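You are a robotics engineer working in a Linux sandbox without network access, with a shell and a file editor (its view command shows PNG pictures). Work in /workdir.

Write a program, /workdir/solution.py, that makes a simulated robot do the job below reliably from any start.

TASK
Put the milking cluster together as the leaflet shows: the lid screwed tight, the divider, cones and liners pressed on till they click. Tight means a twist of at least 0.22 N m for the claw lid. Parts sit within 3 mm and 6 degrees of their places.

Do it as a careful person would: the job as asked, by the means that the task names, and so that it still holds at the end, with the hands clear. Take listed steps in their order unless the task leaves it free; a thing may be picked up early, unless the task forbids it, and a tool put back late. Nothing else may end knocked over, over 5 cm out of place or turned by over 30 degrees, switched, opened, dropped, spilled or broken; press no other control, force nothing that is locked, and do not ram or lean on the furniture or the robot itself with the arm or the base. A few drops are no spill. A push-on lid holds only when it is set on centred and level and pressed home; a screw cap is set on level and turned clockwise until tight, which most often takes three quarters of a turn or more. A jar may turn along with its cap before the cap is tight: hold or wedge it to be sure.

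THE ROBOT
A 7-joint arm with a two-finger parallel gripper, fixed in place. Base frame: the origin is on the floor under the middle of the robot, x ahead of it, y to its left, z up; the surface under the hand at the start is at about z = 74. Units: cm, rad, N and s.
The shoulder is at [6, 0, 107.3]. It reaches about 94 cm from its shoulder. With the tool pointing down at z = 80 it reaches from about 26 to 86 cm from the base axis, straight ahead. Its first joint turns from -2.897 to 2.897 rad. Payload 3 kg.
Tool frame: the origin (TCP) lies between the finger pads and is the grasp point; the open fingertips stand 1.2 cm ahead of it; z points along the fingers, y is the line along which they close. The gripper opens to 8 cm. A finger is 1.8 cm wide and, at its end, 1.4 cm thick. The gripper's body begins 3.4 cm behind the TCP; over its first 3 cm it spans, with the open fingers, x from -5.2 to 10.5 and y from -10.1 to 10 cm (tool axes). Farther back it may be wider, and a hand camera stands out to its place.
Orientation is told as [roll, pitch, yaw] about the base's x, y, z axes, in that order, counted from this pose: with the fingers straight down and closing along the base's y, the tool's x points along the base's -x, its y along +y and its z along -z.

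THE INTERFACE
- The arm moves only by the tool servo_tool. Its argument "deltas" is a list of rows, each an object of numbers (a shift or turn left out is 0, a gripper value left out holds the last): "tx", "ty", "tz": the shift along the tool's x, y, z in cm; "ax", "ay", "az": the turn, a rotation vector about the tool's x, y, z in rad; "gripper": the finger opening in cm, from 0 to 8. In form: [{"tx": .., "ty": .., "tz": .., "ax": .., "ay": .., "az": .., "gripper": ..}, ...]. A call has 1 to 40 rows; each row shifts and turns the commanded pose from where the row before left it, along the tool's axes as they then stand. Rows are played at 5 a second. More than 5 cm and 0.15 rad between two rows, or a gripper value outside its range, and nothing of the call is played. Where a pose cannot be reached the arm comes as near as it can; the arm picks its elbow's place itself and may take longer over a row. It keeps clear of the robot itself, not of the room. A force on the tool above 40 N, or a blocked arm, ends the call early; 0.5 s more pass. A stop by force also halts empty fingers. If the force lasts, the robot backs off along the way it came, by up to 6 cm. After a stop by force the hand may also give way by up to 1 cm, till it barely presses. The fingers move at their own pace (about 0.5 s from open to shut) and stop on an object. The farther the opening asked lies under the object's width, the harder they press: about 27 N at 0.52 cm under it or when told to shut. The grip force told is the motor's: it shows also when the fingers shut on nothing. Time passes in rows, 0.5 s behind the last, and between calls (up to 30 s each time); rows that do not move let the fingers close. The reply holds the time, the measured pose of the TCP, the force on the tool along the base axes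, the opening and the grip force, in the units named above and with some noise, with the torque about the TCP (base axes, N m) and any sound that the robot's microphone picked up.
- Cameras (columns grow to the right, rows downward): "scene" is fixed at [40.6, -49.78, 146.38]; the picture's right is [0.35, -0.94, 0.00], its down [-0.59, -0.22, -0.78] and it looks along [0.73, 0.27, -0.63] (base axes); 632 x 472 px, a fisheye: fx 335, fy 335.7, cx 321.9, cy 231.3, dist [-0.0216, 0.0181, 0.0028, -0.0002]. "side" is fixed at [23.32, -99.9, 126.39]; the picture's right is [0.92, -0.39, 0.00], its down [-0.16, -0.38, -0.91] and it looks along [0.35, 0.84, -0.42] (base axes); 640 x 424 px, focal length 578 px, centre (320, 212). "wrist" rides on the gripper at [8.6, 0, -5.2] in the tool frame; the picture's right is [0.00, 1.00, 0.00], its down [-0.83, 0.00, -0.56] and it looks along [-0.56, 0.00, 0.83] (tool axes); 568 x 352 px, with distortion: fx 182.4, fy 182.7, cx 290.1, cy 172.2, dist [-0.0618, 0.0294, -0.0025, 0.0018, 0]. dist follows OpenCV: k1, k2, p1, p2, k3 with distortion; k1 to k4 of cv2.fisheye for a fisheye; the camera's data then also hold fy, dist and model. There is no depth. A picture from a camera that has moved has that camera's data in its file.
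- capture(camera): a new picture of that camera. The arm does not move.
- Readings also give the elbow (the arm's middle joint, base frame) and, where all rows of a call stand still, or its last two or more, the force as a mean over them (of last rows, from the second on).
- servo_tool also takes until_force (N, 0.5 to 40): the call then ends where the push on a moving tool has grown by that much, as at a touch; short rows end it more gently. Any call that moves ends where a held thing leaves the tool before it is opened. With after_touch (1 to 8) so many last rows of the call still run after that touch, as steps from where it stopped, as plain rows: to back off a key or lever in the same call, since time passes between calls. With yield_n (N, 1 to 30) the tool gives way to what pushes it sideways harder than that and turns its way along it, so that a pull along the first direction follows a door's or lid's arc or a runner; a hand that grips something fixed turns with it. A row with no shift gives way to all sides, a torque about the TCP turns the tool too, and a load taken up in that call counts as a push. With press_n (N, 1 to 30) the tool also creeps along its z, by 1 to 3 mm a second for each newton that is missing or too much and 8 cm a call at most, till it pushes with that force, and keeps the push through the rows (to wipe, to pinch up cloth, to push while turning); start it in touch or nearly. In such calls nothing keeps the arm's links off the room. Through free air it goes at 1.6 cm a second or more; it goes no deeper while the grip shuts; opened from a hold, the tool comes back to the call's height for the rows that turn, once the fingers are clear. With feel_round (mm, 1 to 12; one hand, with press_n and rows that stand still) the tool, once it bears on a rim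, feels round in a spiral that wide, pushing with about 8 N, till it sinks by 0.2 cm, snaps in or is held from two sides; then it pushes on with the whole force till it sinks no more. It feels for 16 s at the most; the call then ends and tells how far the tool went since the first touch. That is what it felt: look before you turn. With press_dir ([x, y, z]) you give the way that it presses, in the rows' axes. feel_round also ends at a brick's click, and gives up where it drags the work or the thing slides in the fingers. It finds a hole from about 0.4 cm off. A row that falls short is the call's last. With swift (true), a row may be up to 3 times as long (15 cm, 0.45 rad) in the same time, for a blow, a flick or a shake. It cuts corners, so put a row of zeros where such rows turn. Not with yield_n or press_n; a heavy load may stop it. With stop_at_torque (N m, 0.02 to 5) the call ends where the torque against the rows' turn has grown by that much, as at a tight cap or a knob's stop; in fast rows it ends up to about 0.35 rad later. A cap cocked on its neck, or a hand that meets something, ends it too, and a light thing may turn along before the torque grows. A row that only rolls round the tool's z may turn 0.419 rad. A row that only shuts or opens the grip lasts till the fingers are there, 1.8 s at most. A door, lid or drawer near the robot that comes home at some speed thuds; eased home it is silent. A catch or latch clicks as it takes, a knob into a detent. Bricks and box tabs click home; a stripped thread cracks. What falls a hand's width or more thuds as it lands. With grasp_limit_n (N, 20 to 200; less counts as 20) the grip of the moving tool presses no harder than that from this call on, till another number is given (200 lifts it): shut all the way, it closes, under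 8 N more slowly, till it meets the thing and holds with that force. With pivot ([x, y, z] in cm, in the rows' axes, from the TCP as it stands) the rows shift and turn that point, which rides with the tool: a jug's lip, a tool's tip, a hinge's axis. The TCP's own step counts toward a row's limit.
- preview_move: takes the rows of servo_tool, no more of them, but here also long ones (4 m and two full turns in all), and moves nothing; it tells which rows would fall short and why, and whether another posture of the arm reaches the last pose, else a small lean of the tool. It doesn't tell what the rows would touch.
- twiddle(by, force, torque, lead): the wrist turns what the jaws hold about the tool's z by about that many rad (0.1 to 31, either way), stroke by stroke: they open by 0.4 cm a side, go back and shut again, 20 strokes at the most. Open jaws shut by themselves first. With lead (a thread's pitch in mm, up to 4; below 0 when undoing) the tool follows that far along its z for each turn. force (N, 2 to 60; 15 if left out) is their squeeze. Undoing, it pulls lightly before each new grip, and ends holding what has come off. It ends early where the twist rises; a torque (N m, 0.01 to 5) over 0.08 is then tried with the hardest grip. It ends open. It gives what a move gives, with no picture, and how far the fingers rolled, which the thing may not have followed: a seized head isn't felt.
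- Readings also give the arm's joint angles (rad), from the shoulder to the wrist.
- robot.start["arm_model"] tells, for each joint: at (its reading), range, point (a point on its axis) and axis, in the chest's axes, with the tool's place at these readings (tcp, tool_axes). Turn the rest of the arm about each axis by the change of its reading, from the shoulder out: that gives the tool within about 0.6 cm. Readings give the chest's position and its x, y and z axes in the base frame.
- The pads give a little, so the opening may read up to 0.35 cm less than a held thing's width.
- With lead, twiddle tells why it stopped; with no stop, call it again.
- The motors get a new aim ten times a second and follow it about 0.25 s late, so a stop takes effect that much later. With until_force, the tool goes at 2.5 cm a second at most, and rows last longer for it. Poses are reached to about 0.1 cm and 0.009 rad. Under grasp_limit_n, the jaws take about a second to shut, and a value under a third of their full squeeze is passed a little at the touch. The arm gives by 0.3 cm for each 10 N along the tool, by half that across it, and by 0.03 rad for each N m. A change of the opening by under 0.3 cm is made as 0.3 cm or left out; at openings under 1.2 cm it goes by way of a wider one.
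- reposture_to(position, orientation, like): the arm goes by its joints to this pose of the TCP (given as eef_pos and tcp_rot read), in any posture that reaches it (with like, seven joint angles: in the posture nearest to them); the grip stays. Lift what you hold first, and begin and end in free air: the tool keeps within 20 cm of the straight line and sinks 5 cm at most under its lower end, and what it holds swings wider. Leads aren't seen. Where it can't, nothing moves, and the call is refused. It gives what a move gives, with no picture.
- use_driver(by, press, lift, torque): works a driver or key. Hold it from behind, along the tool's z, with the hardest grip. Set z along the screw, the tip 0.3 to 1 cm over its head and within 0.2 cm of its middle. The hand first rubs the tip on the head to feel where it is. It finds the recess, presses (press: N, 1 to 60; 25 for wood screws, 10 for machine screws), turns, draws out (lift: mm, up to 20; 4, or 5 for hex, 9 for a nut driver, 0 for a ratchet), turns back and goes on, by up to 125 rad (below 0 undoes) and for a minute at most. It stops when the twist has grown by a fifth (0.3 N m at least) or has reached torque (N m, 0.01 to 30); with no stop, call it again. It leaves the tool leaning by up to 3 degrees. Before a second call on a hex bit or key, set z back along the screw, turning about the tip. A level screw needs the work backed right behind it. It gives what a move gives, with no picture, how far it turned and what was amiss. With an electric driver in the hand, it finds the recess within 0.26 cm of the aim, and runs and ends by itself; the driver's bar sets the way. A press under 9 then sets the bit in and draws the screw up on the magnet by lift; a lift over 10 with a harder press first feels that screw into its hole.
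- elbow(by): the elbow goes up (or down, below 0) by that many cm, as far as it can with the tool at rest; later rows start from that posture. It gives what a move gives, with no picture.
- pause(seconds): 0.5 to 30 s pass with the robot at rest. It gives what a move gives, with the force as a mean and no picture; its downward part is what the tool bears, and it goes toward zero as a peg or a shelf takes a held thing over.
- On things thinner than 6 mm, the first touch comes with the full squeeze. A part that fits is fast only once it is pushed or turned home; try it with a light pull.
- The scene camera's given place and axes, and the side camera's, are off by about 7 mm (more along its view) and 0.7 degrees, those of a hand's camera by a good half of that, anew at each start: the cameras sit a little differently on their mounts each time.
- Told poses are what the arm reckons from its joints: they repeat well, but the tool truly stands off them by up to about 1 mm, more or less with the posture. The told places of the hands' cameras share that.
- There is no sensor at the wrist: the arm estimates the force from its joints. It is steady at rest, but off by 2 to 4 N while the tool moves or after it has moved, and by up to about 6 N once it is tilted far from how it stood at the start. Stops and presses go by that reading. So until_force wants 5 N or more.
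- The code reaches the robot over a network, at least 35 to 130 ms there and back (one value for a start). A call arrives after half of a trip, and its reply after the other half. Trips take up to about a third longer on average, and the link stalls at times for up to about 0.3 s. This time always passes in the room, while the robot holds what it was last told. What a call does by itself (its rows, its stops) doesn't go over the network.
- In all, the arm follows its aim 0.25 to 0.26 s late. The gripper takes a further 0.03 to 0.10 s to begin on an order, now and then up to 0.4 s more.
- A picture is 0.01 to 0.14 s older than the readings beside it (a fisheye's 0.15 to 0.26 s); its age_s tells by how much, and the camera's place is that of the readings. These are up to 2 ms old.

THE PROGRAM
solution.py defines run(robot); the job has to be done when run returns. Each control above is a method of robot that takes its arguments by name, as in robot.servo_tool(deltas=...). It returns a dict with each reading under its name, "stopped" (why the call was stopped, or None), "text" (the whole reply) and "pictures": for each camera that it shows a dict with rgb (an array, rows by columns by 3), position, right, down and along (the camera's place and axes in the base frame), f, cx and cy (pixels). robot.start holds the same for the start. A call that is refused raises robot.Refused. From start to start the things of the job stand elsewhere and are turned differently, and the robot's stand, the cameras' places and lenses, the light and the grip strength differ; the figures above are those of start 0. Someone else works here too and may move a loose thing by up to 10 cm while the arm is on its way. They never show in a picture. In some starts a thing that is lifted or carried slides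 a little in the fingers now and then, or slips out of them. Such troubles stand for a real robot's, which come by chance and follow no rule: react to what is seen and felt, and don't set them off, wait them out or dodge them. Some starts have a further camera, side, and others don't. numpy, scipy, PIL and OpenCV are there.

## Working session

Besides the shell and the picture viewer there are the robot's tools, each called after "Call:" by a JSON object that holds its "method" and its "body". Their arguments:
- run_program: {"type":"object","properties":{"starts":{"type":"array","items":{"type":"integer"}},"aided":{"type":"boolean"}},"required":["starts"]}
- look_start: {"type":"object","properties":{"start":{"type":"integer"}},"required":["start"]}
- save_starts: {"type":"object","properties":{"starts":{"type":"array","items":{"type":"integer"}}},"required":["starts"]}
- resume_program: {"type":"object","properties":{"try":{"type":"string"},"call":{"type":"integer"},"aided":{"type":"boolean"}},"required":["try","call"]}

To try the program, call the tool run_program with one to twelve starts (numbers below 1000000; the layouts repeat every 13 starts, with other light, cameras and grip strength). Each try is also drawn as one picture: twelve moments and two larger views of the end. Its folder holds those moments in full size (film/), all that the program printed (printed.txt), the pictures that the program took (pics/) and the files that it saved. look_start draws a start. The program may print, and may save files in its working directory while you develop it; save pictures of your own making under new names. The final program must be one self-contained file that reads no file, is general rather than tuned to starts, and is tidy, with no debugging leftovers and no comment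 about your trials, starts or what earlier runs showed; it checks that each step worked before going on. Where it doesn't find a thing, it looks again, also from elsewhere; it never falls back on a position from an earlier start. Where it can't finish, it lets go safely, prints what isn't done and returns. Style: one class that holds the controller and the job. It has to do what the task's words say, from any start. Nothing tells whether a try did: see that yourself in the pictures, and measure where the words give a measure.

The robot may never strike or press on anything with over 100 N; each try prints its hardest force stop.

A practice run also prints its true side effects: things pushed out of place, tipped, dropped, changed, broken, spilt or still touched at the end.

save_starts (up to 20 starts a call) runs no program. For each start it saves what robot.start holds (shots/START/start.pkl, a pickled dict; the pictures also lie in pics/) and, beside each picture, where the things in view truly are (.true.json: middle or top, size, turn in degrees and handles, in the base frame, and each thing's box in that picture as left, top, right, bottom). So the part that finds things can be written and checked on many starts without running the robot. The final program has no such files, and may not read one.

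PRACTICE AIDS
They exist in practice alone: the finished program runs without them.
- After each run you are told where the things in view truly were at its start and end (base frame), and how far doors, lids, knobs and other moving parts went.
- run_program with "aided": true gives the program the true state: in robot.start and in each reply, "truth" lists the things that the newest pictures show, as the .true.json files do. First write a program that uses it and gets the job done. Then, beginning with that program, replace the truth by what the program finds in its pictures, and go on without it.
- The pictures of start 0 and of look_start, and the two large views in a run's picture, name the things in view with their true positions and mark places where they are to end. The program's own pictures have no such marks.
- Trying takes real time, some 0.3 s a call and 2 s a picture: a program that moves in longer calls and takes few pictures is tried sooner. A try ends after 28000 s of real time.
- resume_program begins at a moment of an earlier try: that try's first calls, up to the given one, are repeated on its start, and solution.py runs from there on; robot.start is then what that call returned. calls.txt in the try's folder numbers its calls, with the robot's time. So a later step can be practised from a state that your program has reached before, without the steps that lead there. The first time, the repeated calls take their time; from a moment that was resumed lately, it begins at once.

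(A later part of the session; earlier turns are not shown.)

View /workdir/v/all0.png

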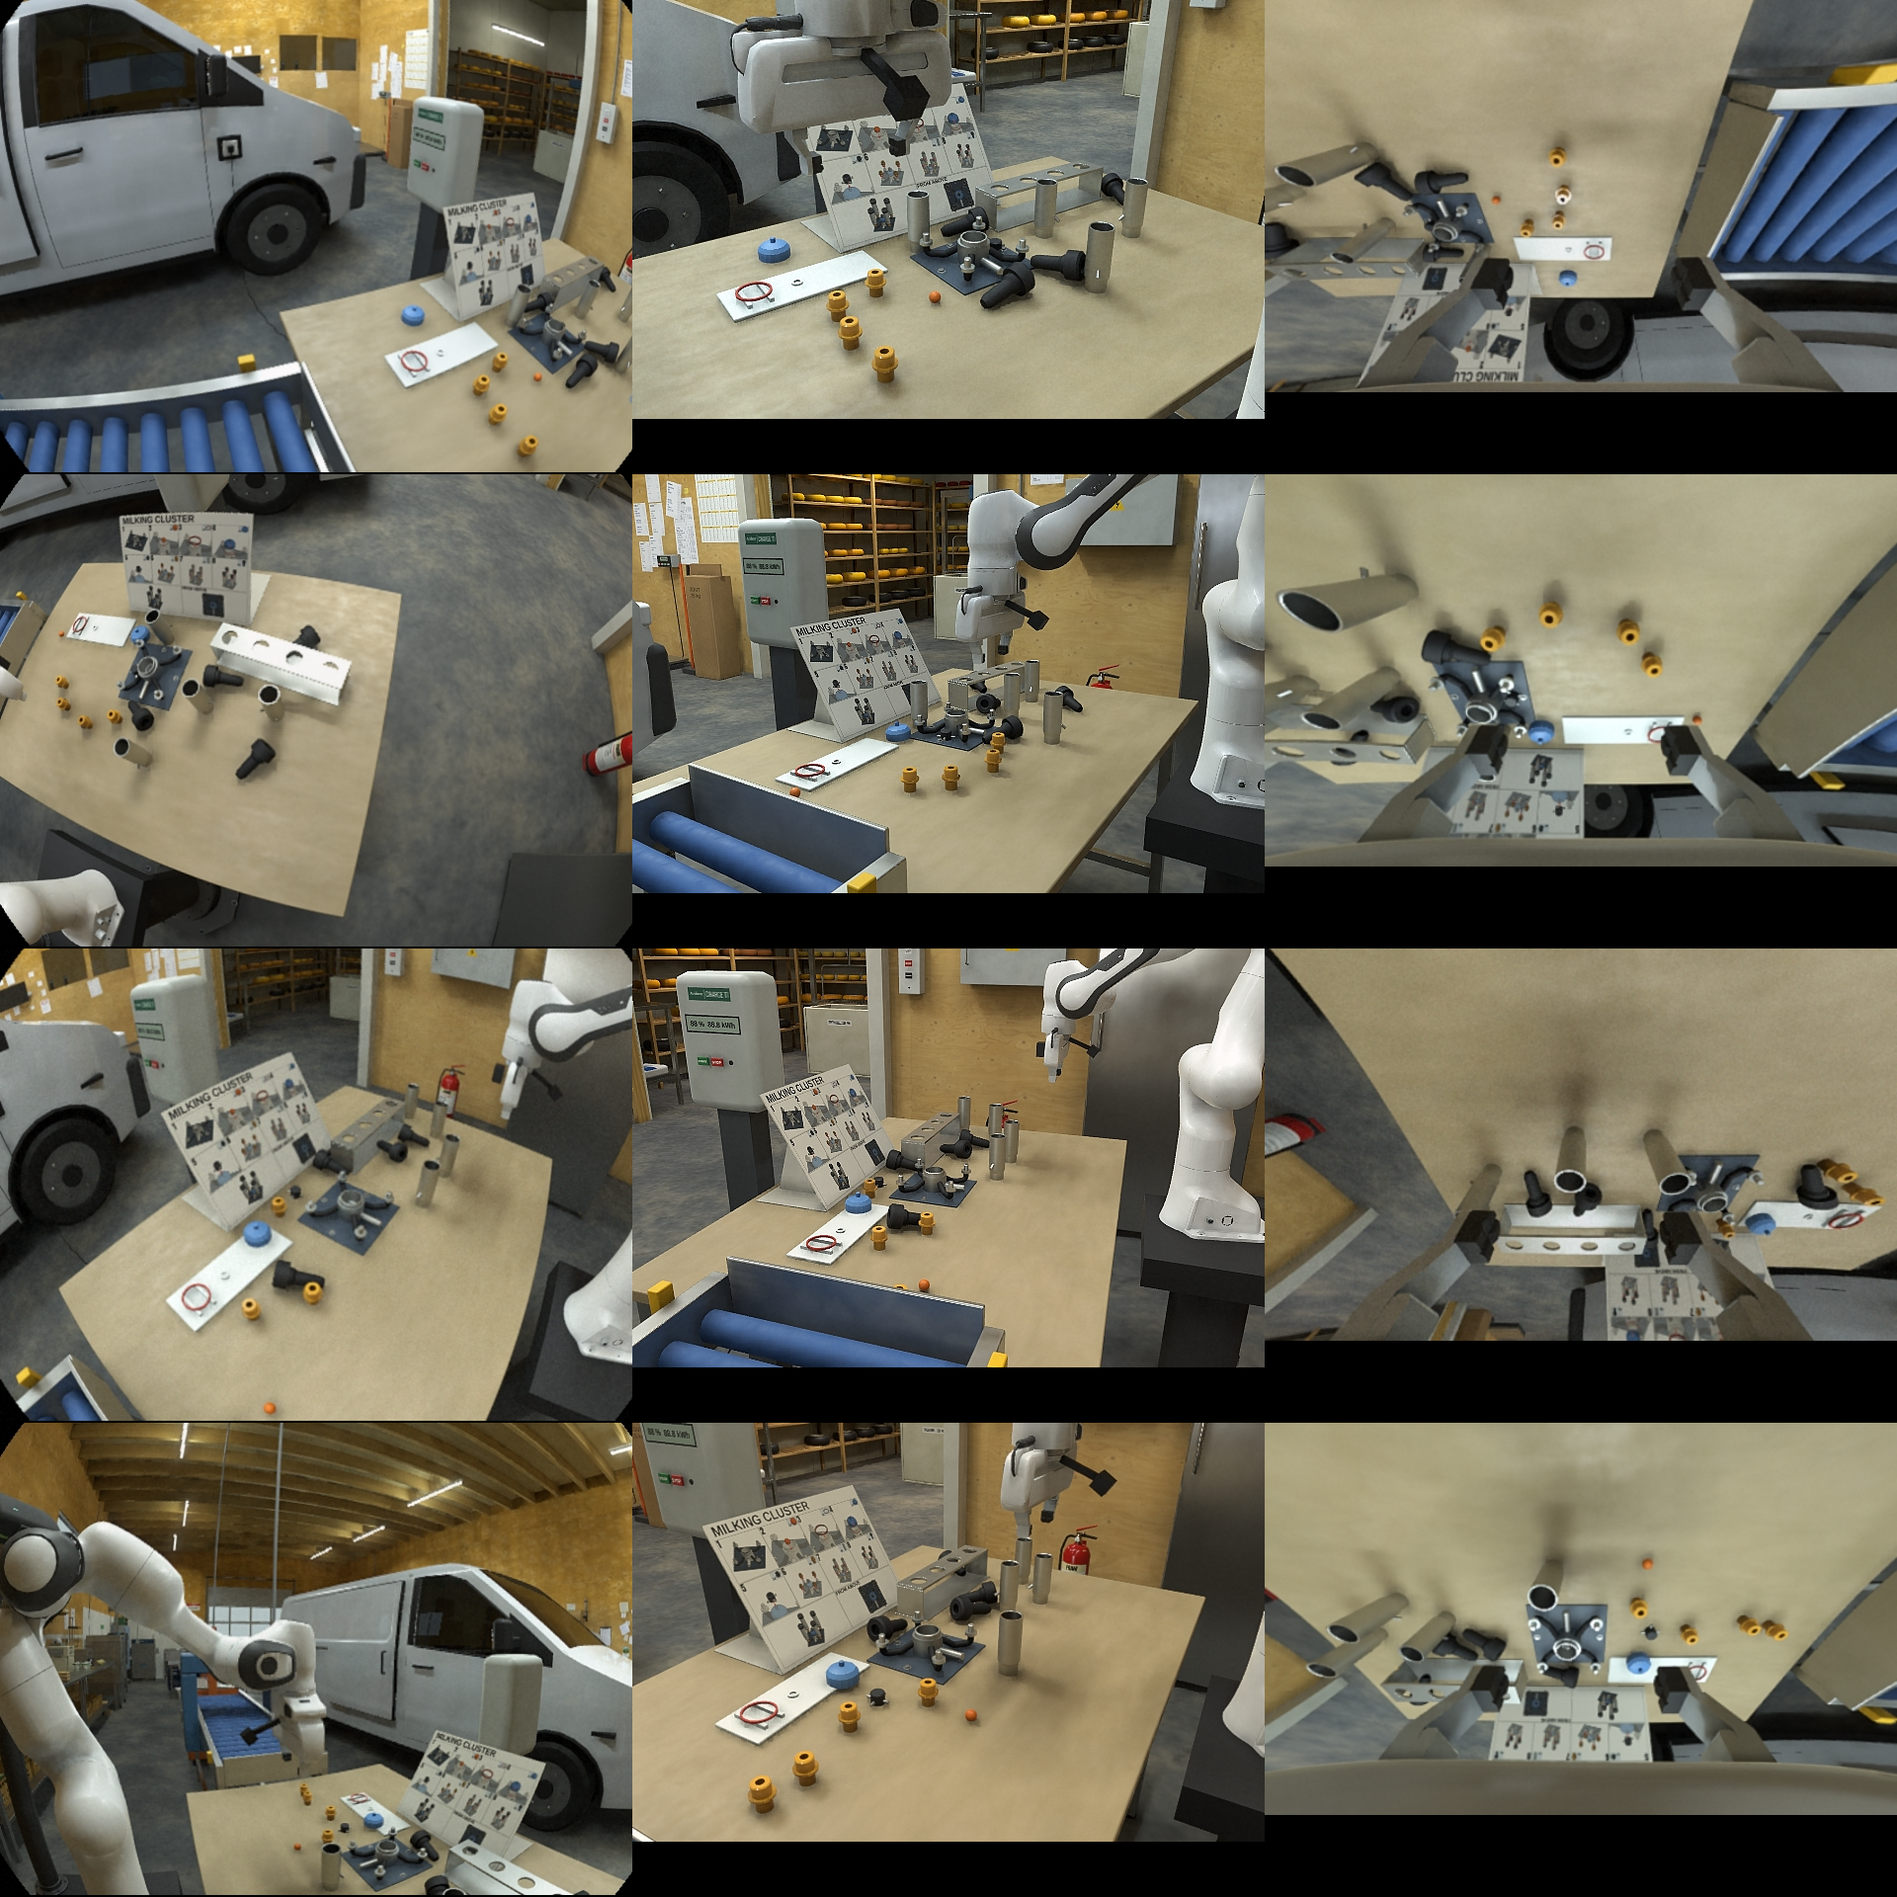

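View /workdir/v/all1.png

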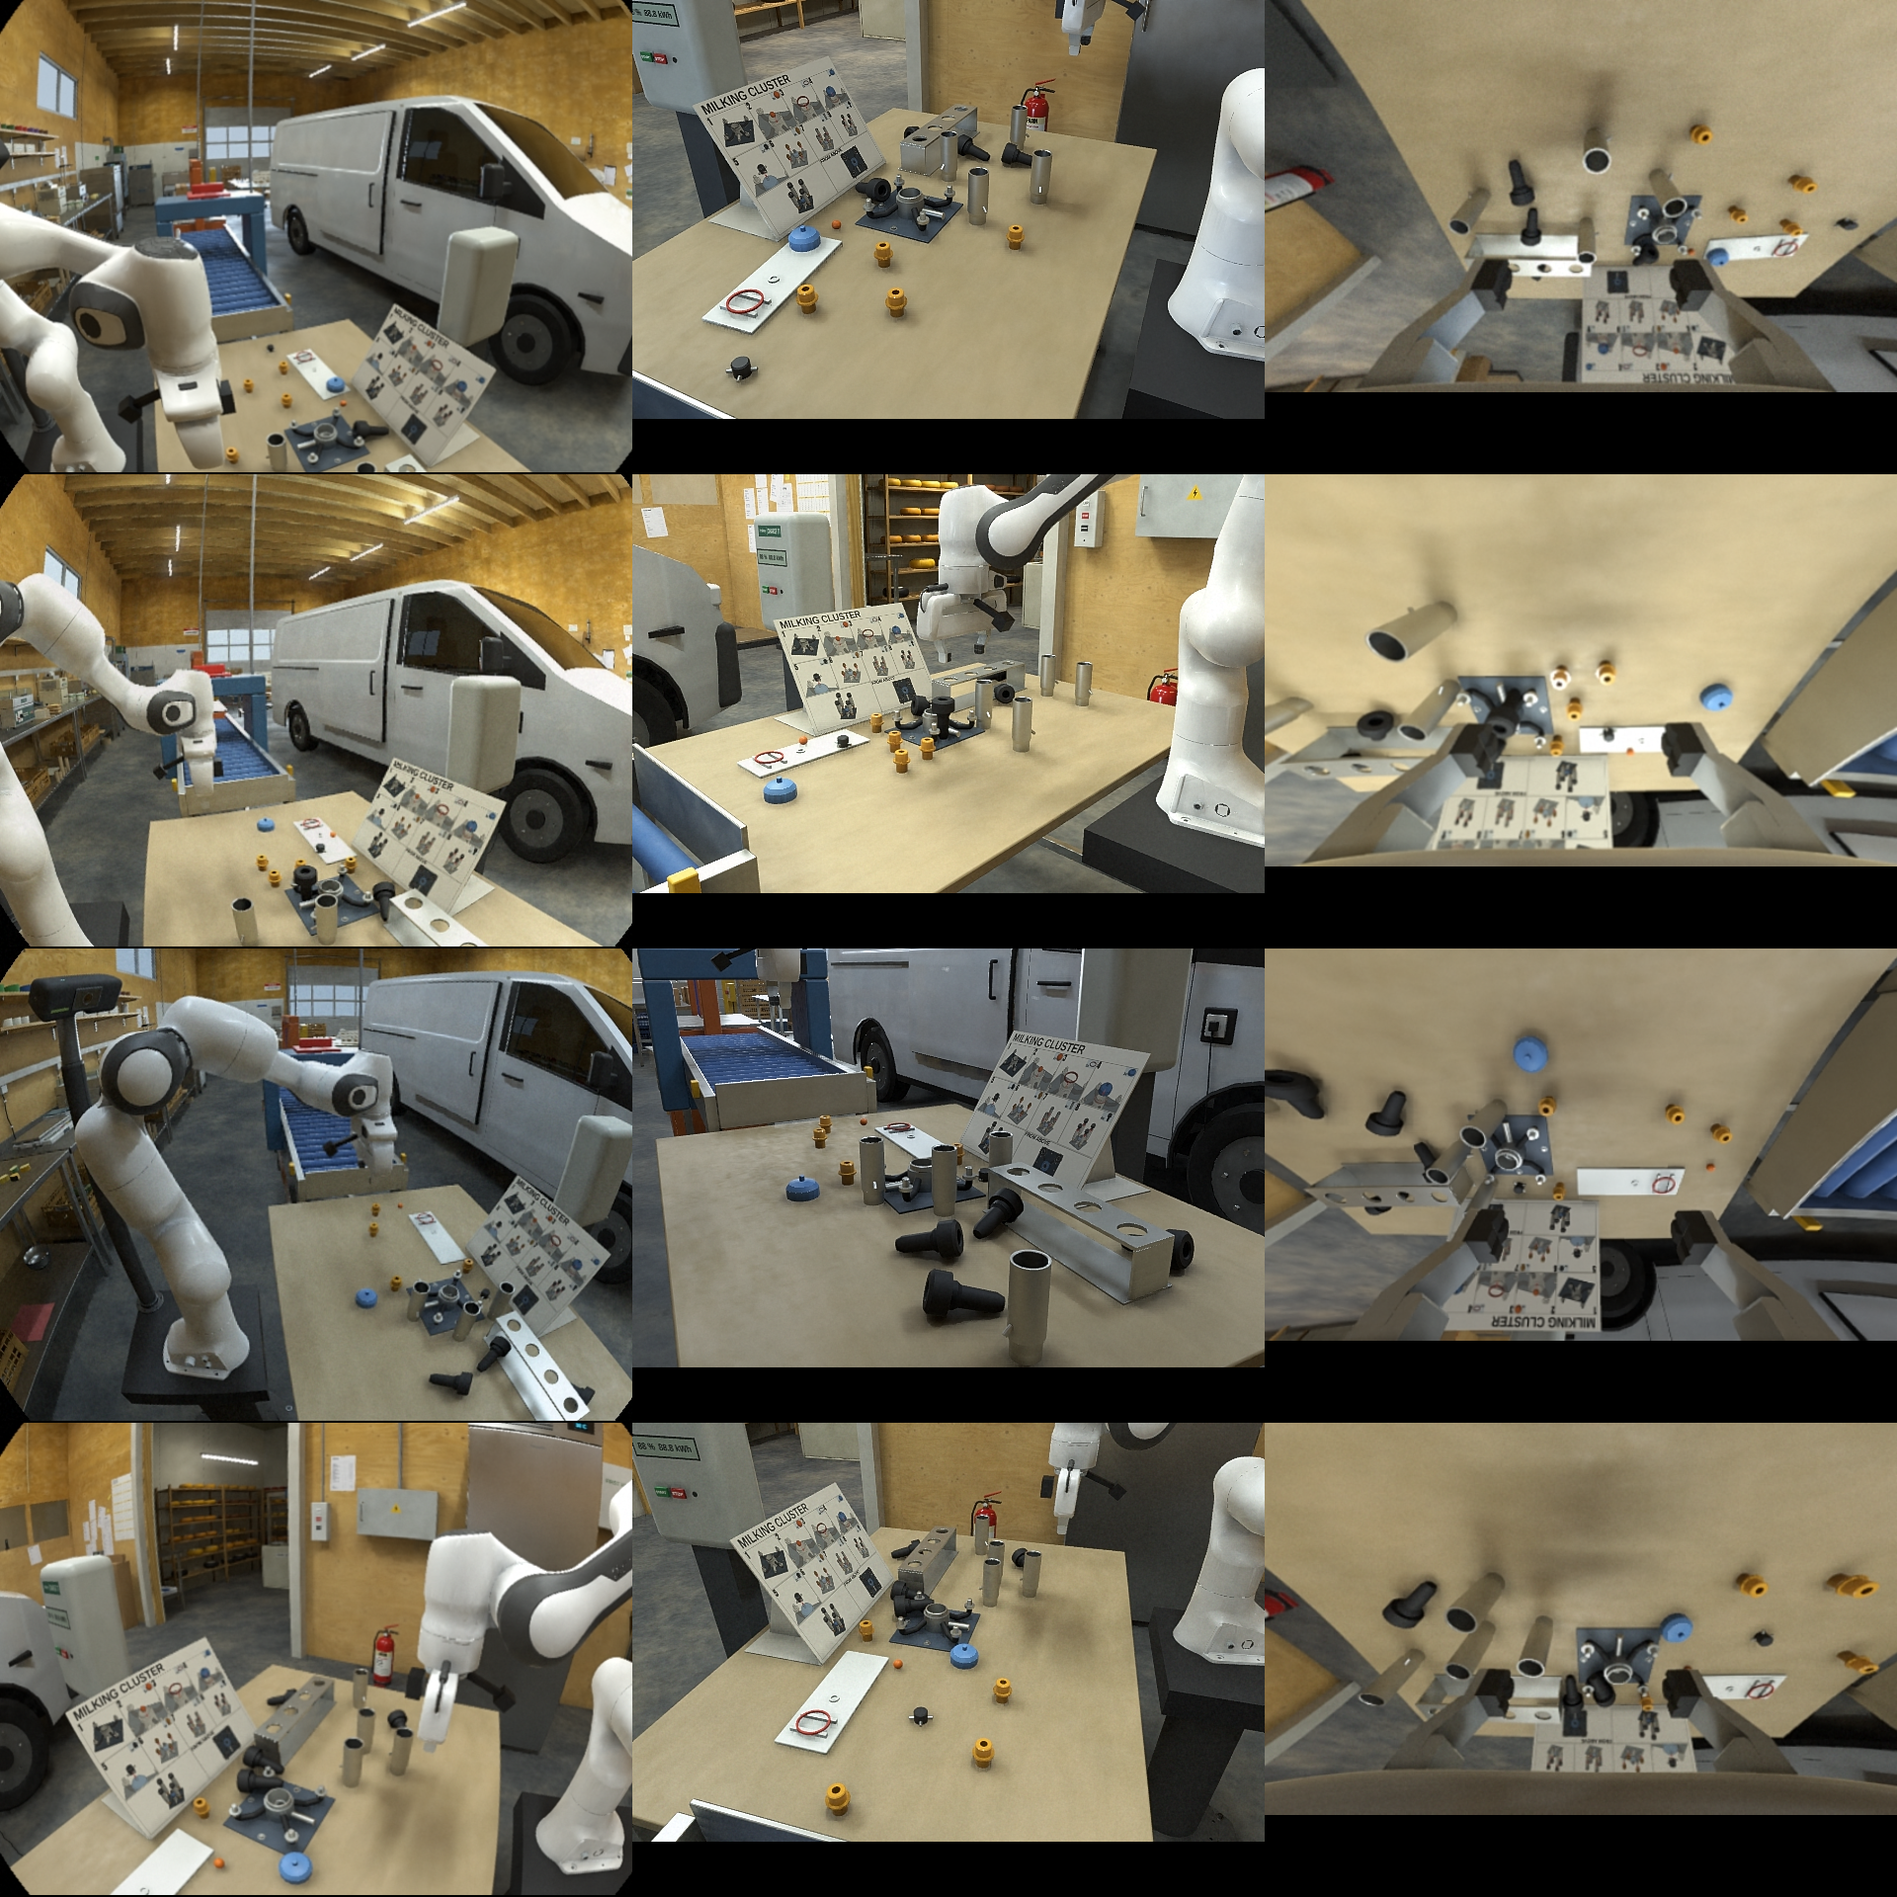

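View /workdir/v/all2.png

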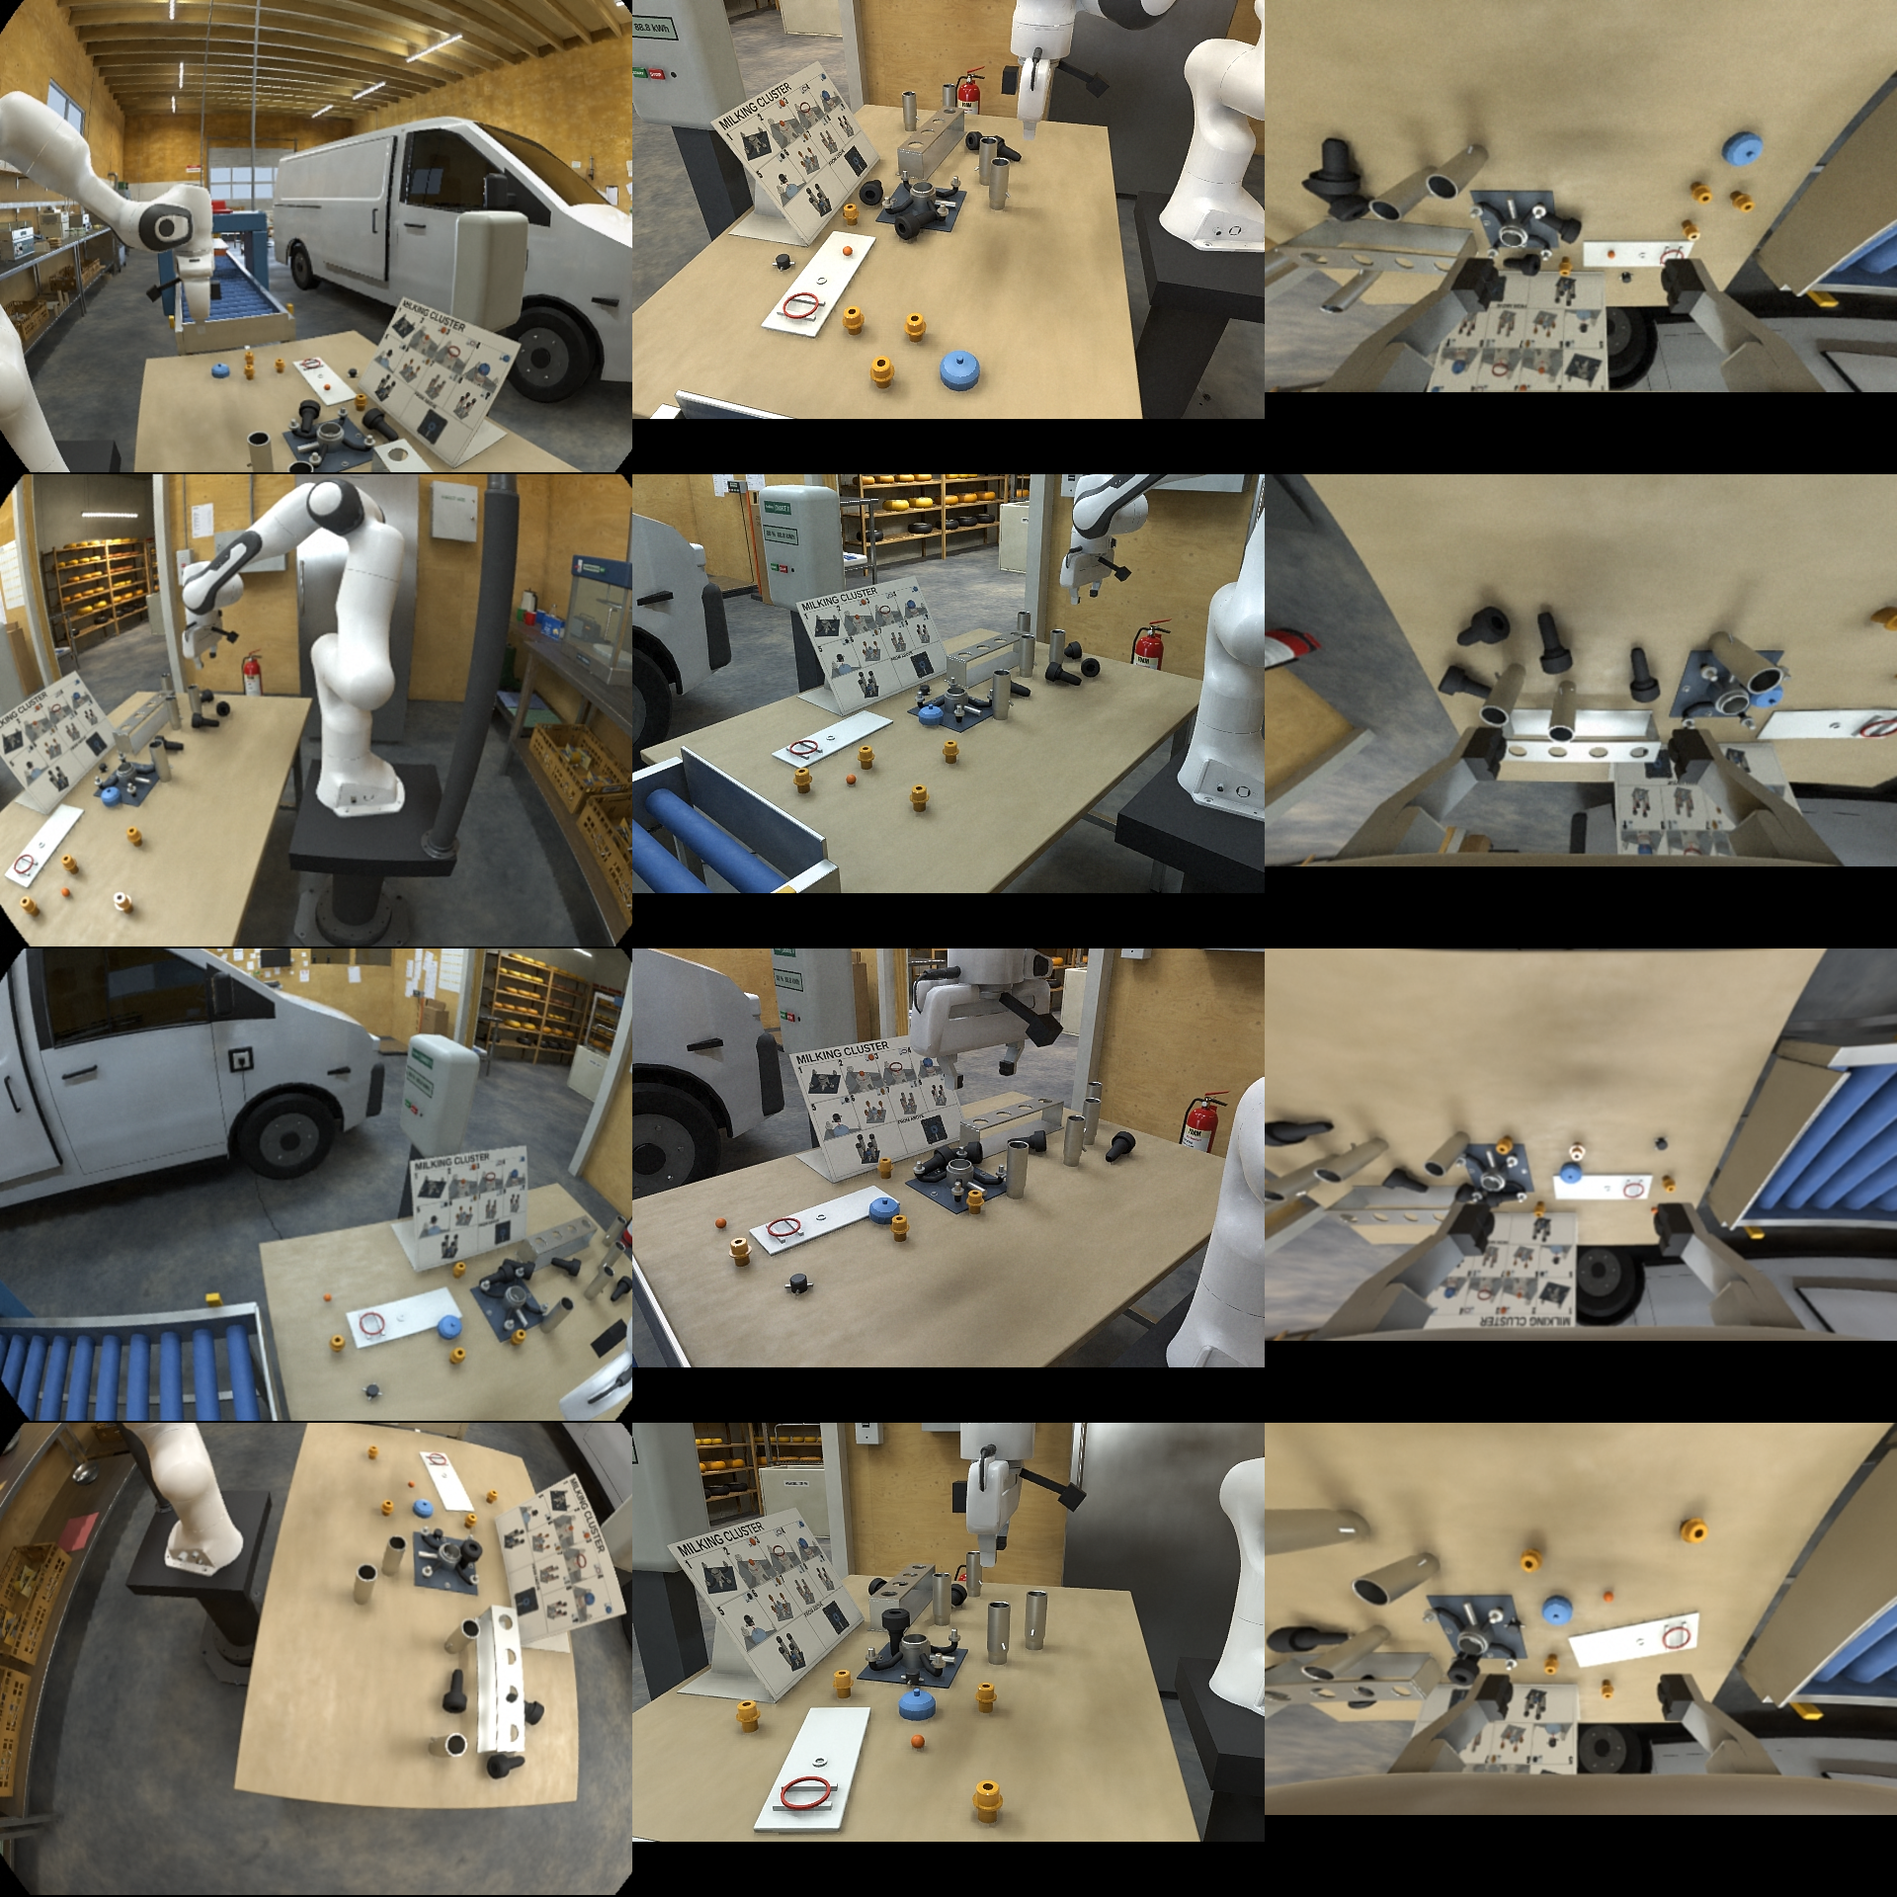

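```bash
cd /workdir
cat > lib.py <<'EOF'
import numpy as np, cv2, json, pickle
from scipy.spatial.transform import Rotation as Rot
class Cam:
    def __init__(s,p):
        s.p=np.array(p['position'],float); R=np.array([p['right'],p['down'],p['along']],float)
        u,_,v=np.linalg.svd(R); s.R=u@v
        s.K=np.array([[p['f'],0,p['cx']],[0,p.get('fy',p['f']),p['cy']],[0,0,1.]])
        s.d=np.array(p.get('dist',[0,0,0,0,0]),float); s.fish=p.get('model')=='fisheye'
        s.rgb=p.get('rgb')
    def proj(s,P):
        P=np.asarray(P,float); sh=P.shape[:-1]; c=(P.reshape(-1,3)-s.p)@s.R.T
        x=c[:,0]/c[:,2]; y=c[:,1]/c[:,2]; r2=x*x+y*y; d=s.d
        if s.fish:
            r=np.sqrt(r2)+1e-12; t=np.arctan(r); k=t*(1+d[0]*t**2+d[1]*t**4+d[2]*t**6+d[3]*t**8)/r; u,v=x*k,y*k
        else:
            k=1+d[0]*r2+d[1]*r2*r2+d[4]*r2**3; u=x*k+2*d[2]*x*y+d[3]*(r2+2*x*x); v=y*k+d[2]*(r2+2*y*y)+2*d[3]*x*y
        return np.stack([s.K[0,0]*u+s.K[0,2],s.K[1,1]*v+s.K[1,2]],-1).reshape(*sh,2)
    def ray(s,uv):
        uv=np.asarray(uv,float); sh=uv.shape[:-1]; q=uv.reshape(-1,1,2)
        if s.fish: n=cv2.fisheye.undistortPoints(q,s.K,s.d)
        else: n=cv2.undistortPointsIter(q,s.K,s.d,None,None,(3,40,1e-9))
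        n=n.reshape(-1,2); r=np.c_[n,np.ones(len(n))]@s.R; r/=np.linalg.norm(r,axis=1,keepdims=True)
        return r.reshape(*sh,3)
    def onz(s,uv,z):
        r=s.ray(uv); return s.p+r*((z-s.p[2])/r[...,2])[...,None]
def load(path):
    p=json.load(open(path.replace('.png','.json'))); p['rgb']=cv2.imread(path)[:,:,::-1].copy(); return Cam(p)
def tri(cams,uvs):
    A=np.zeros((3,3)); b=np.zeros(3)
    for c,uv in zip(cams,uvs):
        r=c.ray(uv); M=np.eye(3)-np.outer(r,r); A+=M; b+=M@c.p
    return np.linalg.solve(A,b)
def save(name,rgb,k=1):
    if k!=1: rgb=cv2.resize(rgb,None,fx=k,fy=k,interpolation=cv2.INTER_CUBIC)
    cv2.imwrite(name,rgb[:,:,::-1] if rgb.ndim==3 else rgb)
EOF
python3 -c "
from lib import *
a=load('shots/0/pics/000_scene.png'); b=load('shots/0/pics/000_side.png')
for p,q in [((474,467),(1101,181)),((817,535),(1447,291)),((457,709),(947,468)),((500,872),(860,538)),((483,803),(897,495)),((583,848),(975,555)),((518,952),(817,590)),((672,787),(1035,555)),((1007,879),(1461,779)),((993,942),(1358,808)),((645,838),(1035,555))]:
    print(tri([a,b],[(np.array(p)+.5)/2.5-.5,(np.array(q)+.5)/2.5-.5]).round(1))
for p in [(356,555),(1156,764),(1100,1170),(10,920)]: print(a.onz(np.array(p)/2.5,74).round(1))
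"
```

```text
[100.4  12.3 100.3]
[100.8 -28.8 100.4]
[86.  12.4 74.3]
[66.7 -9.2 79.7]
[72.9 -3.  79.8]
[ 72.9 -15.5  79.8]
[ 60.4 -15.2  79.3]
[ 77.9 -20.9  82.5]
[ 81.9 -53.6  81.7]
[ 75.  -53.7  81.8]
[ 74.7 -21.4  82.2]
[105.8  50.6  74. ]
[107.  -68.6  74. ]
[ 59.8 -69.   74. ]
[28.7 49.7 74. ]
```

```bash
cd /workdir; cat > base.py <<'EOF'
import numpy as np, cv2, pickle, time
from scipy.spatial.transform import Rotation as Rot
R0=np.diag([-1.,1,-1])
def rpy2R(r): return Rot.from_euler('xyz',r).as_matrix()@R0
def R2rpy(R): return Rot.from_matrix(R@R0.T).as_euler('xyz')
CAM_T=np.array([8.6,0,-5.2])
class B:
    def __init__(s,robot):
        s.r=robot; s.last=robot.start; s.truth=robot.start.get('truth')
    @property
    def p(s): return np.array(s.last['eef_pos'],float)
    @property
    def R(s): return rpy2R(s.last['tcp_rot'])
    def call(s,name,**k):
        o=getattr(s.r,name)(**k)
        if 'eef_pos' in o: s.last=o
        if o.get('truth'): s.truth=o['truth']
        return o
    def rows(s,p,R,step=4.,rstep=.14,p0=None,R_0=None):
        p0=s.p if p0 is None else p0; Ra=s.R if R_0 is None else R_0
        rv=Rot.from_matrix(Ra.T@R).as_rotvec(); n=int(max(1,np.ceil(np.linalg.norm(p-p0)/step),np.ceil(np.linalg.norm(rv)/rstep)))
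        out=[]
        for i in range(n):
            Ri=Ra@Rot.from_rotvec(rv*i/n).as_matrix(); t=Ri.T@(p-p0)/n
            out.append(dict(tx=t[0],ty=t[1],tz=t[2],ax=rv[0]/n,ay=rv[1]/n,az=rv[2]/n))
        return [{k:float(v) for k,v in r.items()} for r in out]
    def move(s,p,R=None,g=None,step=4.,rstep=.14,**k):
        R=s.R if R is None else R
        rows=s.rows(np.array(p,float),R,step,rstep)
        if g is not None: rows[0]['gripper']=float(g)
        while rows:
            o=s.call('servo_tool',deltas=rows[:40],**k); rows=rows[40:]
            if o['stopped']: print('stopped',o['stopped']); break
        return o
    def find(s,name): return [t for t in s.truth if name in t['name']]
EOF
cat base.py > solution.py; cat >> solution.py <<'EOF'
def run(robot):
    b=B(robot)
    print([m for m in dir(robot) if not m.startswith('_')])
    o=b.move([60,0,104],rpy2R([0,0,0])); print(o['text'], o.keys(), o['pictures'].keys())
    o=b.call('capture',camera='wrist'); print(o['text'],o.keys())
    R=rpy2R([0,-0.464,0])
    b.move([75,0,104],R)
    n=np.array([-.873,0,.487])
    for t,ys in ((.74,(7,-3,-13,-23)),(.45,(-23,-13,-3,7)),(.17,(2,-18))):
        for y in ys:
            c=np.array([86+14.5*t,y,74.3+26*t])+n*(12.5 if t>.2 else 13)
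            if t<.2: c+=[0,0,7]
            p=c-R@CAM_T
            o=b.move(p,R); print(p,o['eef_pos'],o['tcp_rot'],o['joint angles'],o['time_s'])
            b.call('capture',camera='wrist')
    b.move([70,-10,104],R)
EOF
```

```text
(no output)
```

Call:
{"method": "run_program", "body": {"starts": [0], "aided": true}}

```text
start 0: the program ran to its end; ended at 21 s after 24 calls; force stops 0; side effects: none; picture: runs/002_start0/film.png
truly, at the start (base frame, cm): valve ball middle [47.2, 1.0, 75.0], turned -31.0 degrees; claw seal middle [77.7, 34.6, 75.8], turned -91.0 degrees; teat cup shell middle [64.7, -39.8, 79.9], turned 9.0 degrees; teat cup shell middle [64.4, -27.6, 79.9], turned 6.0 degrees; teat cup shell middle [60.6, -56.7, 79.9], turned 172.0 degrees; teat cup shell middle [88.1, -41.3, 79.9], turned 78.0 degrees; claw lid middle [59.2, 8.3, 76.0], turned 28.0 degrees; air divider middle [65.9, -20.2, 75.1], turned 21.0 degrees; amber sight cone middle [59.8, 20.1, 76.1], turned -70.0 degrees; teat cup liner middle [88.4, -33.3, 76.2], turned 29.0 degrees; amber sight cone middle [78.3, 7.8, 76.1], turned -77.0 degrees; teat cup liner middle [60.4, -5.6, 79.3], turned 79.0 degrees; amber sight cone middle [87.5, 24.0, 76.1], turned -6.0 degrees; teat cup liner middle [51.8, -23.9, 76.1], turned 109.0 degrees; amber sight cone middle [63.7, 33.6, 76.1], turned -38.0 degrees; teat cup liner middle [51.4, -40.3, 76.1], turned -81.0 degrees
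truly, at the end (base frame, cm): valve ball middle [47.2, 1.0, 75.0], turned -31.0 degrees; claw seal middle [77.7, 34.6, 75.8], turned -91.0 degrees; teat cup shell middle [64.7, -39.8, 79.9], turned 9.0 degrees; teat cup shell middle [64.4, -27.6, 79.9], turned 6.0 degrees; teat cup shell middle [60.6, -56.7, 79.9], turned 172.0 degrees; teat cup shell middle [88.1, -41.3, 79.9], turned 78.0 degrees; claw lid middle [59.2, 8.3, 76.0], turned 28.0 degrees; air divider middle [65.9, -20.2, 75.1], turned 21.0 degrees; amber sight cone middle [59.8, 20.1, 76.1], turned -70.0 degrees; teat cup liner middle [88.4, -33.3, 76.2], turned 29.0 degrees; amber sight cone middle [78.3, 7.8, 76.1], turned -77.0 degrees; teat cup liner middle [60.4, -5.6, 79.3], turned 79.0 degrees; amber sight cone middle [87.5, 24.0, 76.1], turned -6.0 degrees; teat cup liner middle [51.8, -23.9, 76.1], turned 109.0 degrees; amber sight cone middle [63.7, 33.6, 76.1], turned -38.0 degrees; teat cup liner middle [51.4, -40.3, 76.1], turned -81.0 degrees
['Refused', 'start']
time_s: 2.6
eef_pos: [60.07, -0.05, 104.07]
tcp_rot: [-0.001, 0.002, -0.001]
wrist_force: [-1.2, -0.9, 0.2]
moment: [-0.02, -0.22, 0.04]
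opening: 7.99
finger_force: 0.1
joint angles: [-0.199, 0.012, 0.201, 2.135, -0.003, 0.997, 0.003]
elbow: [14.6, -0.11, 138.8]
joints allow a turn about the tool's z of: [1.92, -3.491]
chest position: [-0.02, 0.01, 107.3]
chest axes: [[1.0, 0.0, 0.0], [0.0, 1.0, 0.0], [0.0, 0.0, 1.0]] dict_keys(['stopped', 'text', 'time_s', 'eef_pos', 'tcp_rot', 'wrist_force', 'moment', 'opening', 'finger_force', 'joint angles', 'elbow', "joints allow a turn about the tool's z of", 'chest position', 'chest axes', 'truth', 'pictures']) dict_keys([])
taken dict_keys(['stopped', 'text', 'taken', 'truth', 'pictures'])
[95.83536759  7.         98.82604568] [94.46, 6.57, 99.04] [0.002, -0.466, 0.0] [0.042, 1.176, 0.112, 0.562, -0.161, 0.942, 0.126] 5.9
[95.83536759 -3.         98.82604568] [94.77, 3.31, 99.01] [0.003, -0.466, -0.001] [0.017, 1.227, 0.08, 0.471, -0.103, 0.979, 0.065] 7.0
[ 95.83536759 -13.          98.82604568] [94.82, -1.02, 98.96] [0.003, -0.466, -0.001] [-0.031, 1.213, 0.063, 0.497, -0.056, 0.965, -0.002] 8.0
[ 95.83536759 -23.          98.82604568] [94.72, -4.64, 98.92] [0.002, -0.467, -0.002] [-0.073, 1.241, 0.061, 0.449, -0.031, 0.986, -0.056] 9.2
[ 91.63036759 -23.          91.28604568] [91.63, -23.03, 91.41] [0.004, -0.467, 0.0] [-0.318, 1.262, 0.103, 0.597, 0.059, 0.838, -0.339] 11.1
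[ 91.63036759 -13.          91.28604568] [91.62, -13.2, 91.05] [-0.009, -0.461, 0.004] [-0.195, 1.061, 0.063, 0.974, 0.028, 0.653, -0.197] 13.0
[91.63036759 -3.         91.28604568] [91.66, -2.88, 91.34] [-0.002, -0.47, 0.001] [-0.051, 0.997, 0.024, 1.087, -0.003, 0.588, -0.04] 14.4
[91.63036759  7.         91.28604568] [91.63, 6.91, 91.34] [-0.003, -0.461, 0.0] [0.099, 1.012, -0.024, 1.054, -0.04, 0.616, 0.119] 15.8
[87.13386759  2.         91.24954568] [87.22, 2.13, 91.2] [0.005, -0.461, -0.004] [0.024, 0.82, 0.003, 1.41, -0.021, 0.45, 0.044] 17.6
[ 87.13386759 -18.          91.24954568] [87.18, -18.07, 91.26] [0.003, -0.464, 0.0] [-0.307, 0.897, 0.112, 1.271, 0.059, 0.529, -0.302] 19.5
```

```bash
cd /workdir; ls runs/002_start0 runs/002_start0/pics; cat runs/002_start0/calls.txt | head -8; python3 -c "
import cv2,glob,numpy as np
f=sorted(glob.glob('runs/002_start0/pics/*wrist.png')); print(f)
ims=[cv2.resize(cv2.imread(x)[::-1,::-1],None,fx=1.6,fy=1.6,interpolation=cv2.INTER_CUBIC) for x in f[-10:]]
ims=[ims[i] for i in (0,3,7,4,8,9)]
cv2.imwrite('v/a.png',np.vstack([np.hstack(ims[i:i+2]) for i in (0,2,4)]))
"
```

```text
runs/002_start0:
calls.txt
film
film.png
pics
printed.txt
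solution.py

runs/002_start0/pics:
000_scene.json
000_scene.png
000_side.json
000_side.png
000_wrist.json
000_wrist.png
002_wrist.json
002_wrist.png
006_wrist.json
006_wrist.png
008_wrist.json
008_wrist.png
010_wrist.json
010_wrist.png
012_wrist.json
012_wrist.png
015_wrist.json
015_wrist.png
017_wrist.json
017_wrist.png
019_wrist.json
019_wrist.png
021_wrist.json
021_wrist.png
024_wrist.json
024_wrist.png
026_wrist.json
026_wrist.png
1 2.6 s servo_tool
2 2.6 s capture
3 4.0 s servo_tool
4 5.9 s servo_tool
5 6.0 s capture
6 7.0 s servo_tool
7 7.0 s capture
8 8.0 s servo_tool
['runs/002_start0/pics/000_wrist.png', 'runs/002_start0/pics/002_wrist.png', 'runs/002_start0/pics/006_wrist.png', 'runs/002_start0/pics/008_wrist.png', 'runs/002_start0/pics/010_wrist.png', 'runs/002_start0/pics/012_wrist.png', 'runs/002_start0/pics/015_wrist.png', 'runs/002_start0/pics/017_wrist.png', 'runs/002_start0/pics/019_wrist.png', 'runs/002_start0/pics/021_wrist.png', 'runs/002_start0/pics/024_wrist.png', 'runs/002_start0/pics/026_wrist.png']
```

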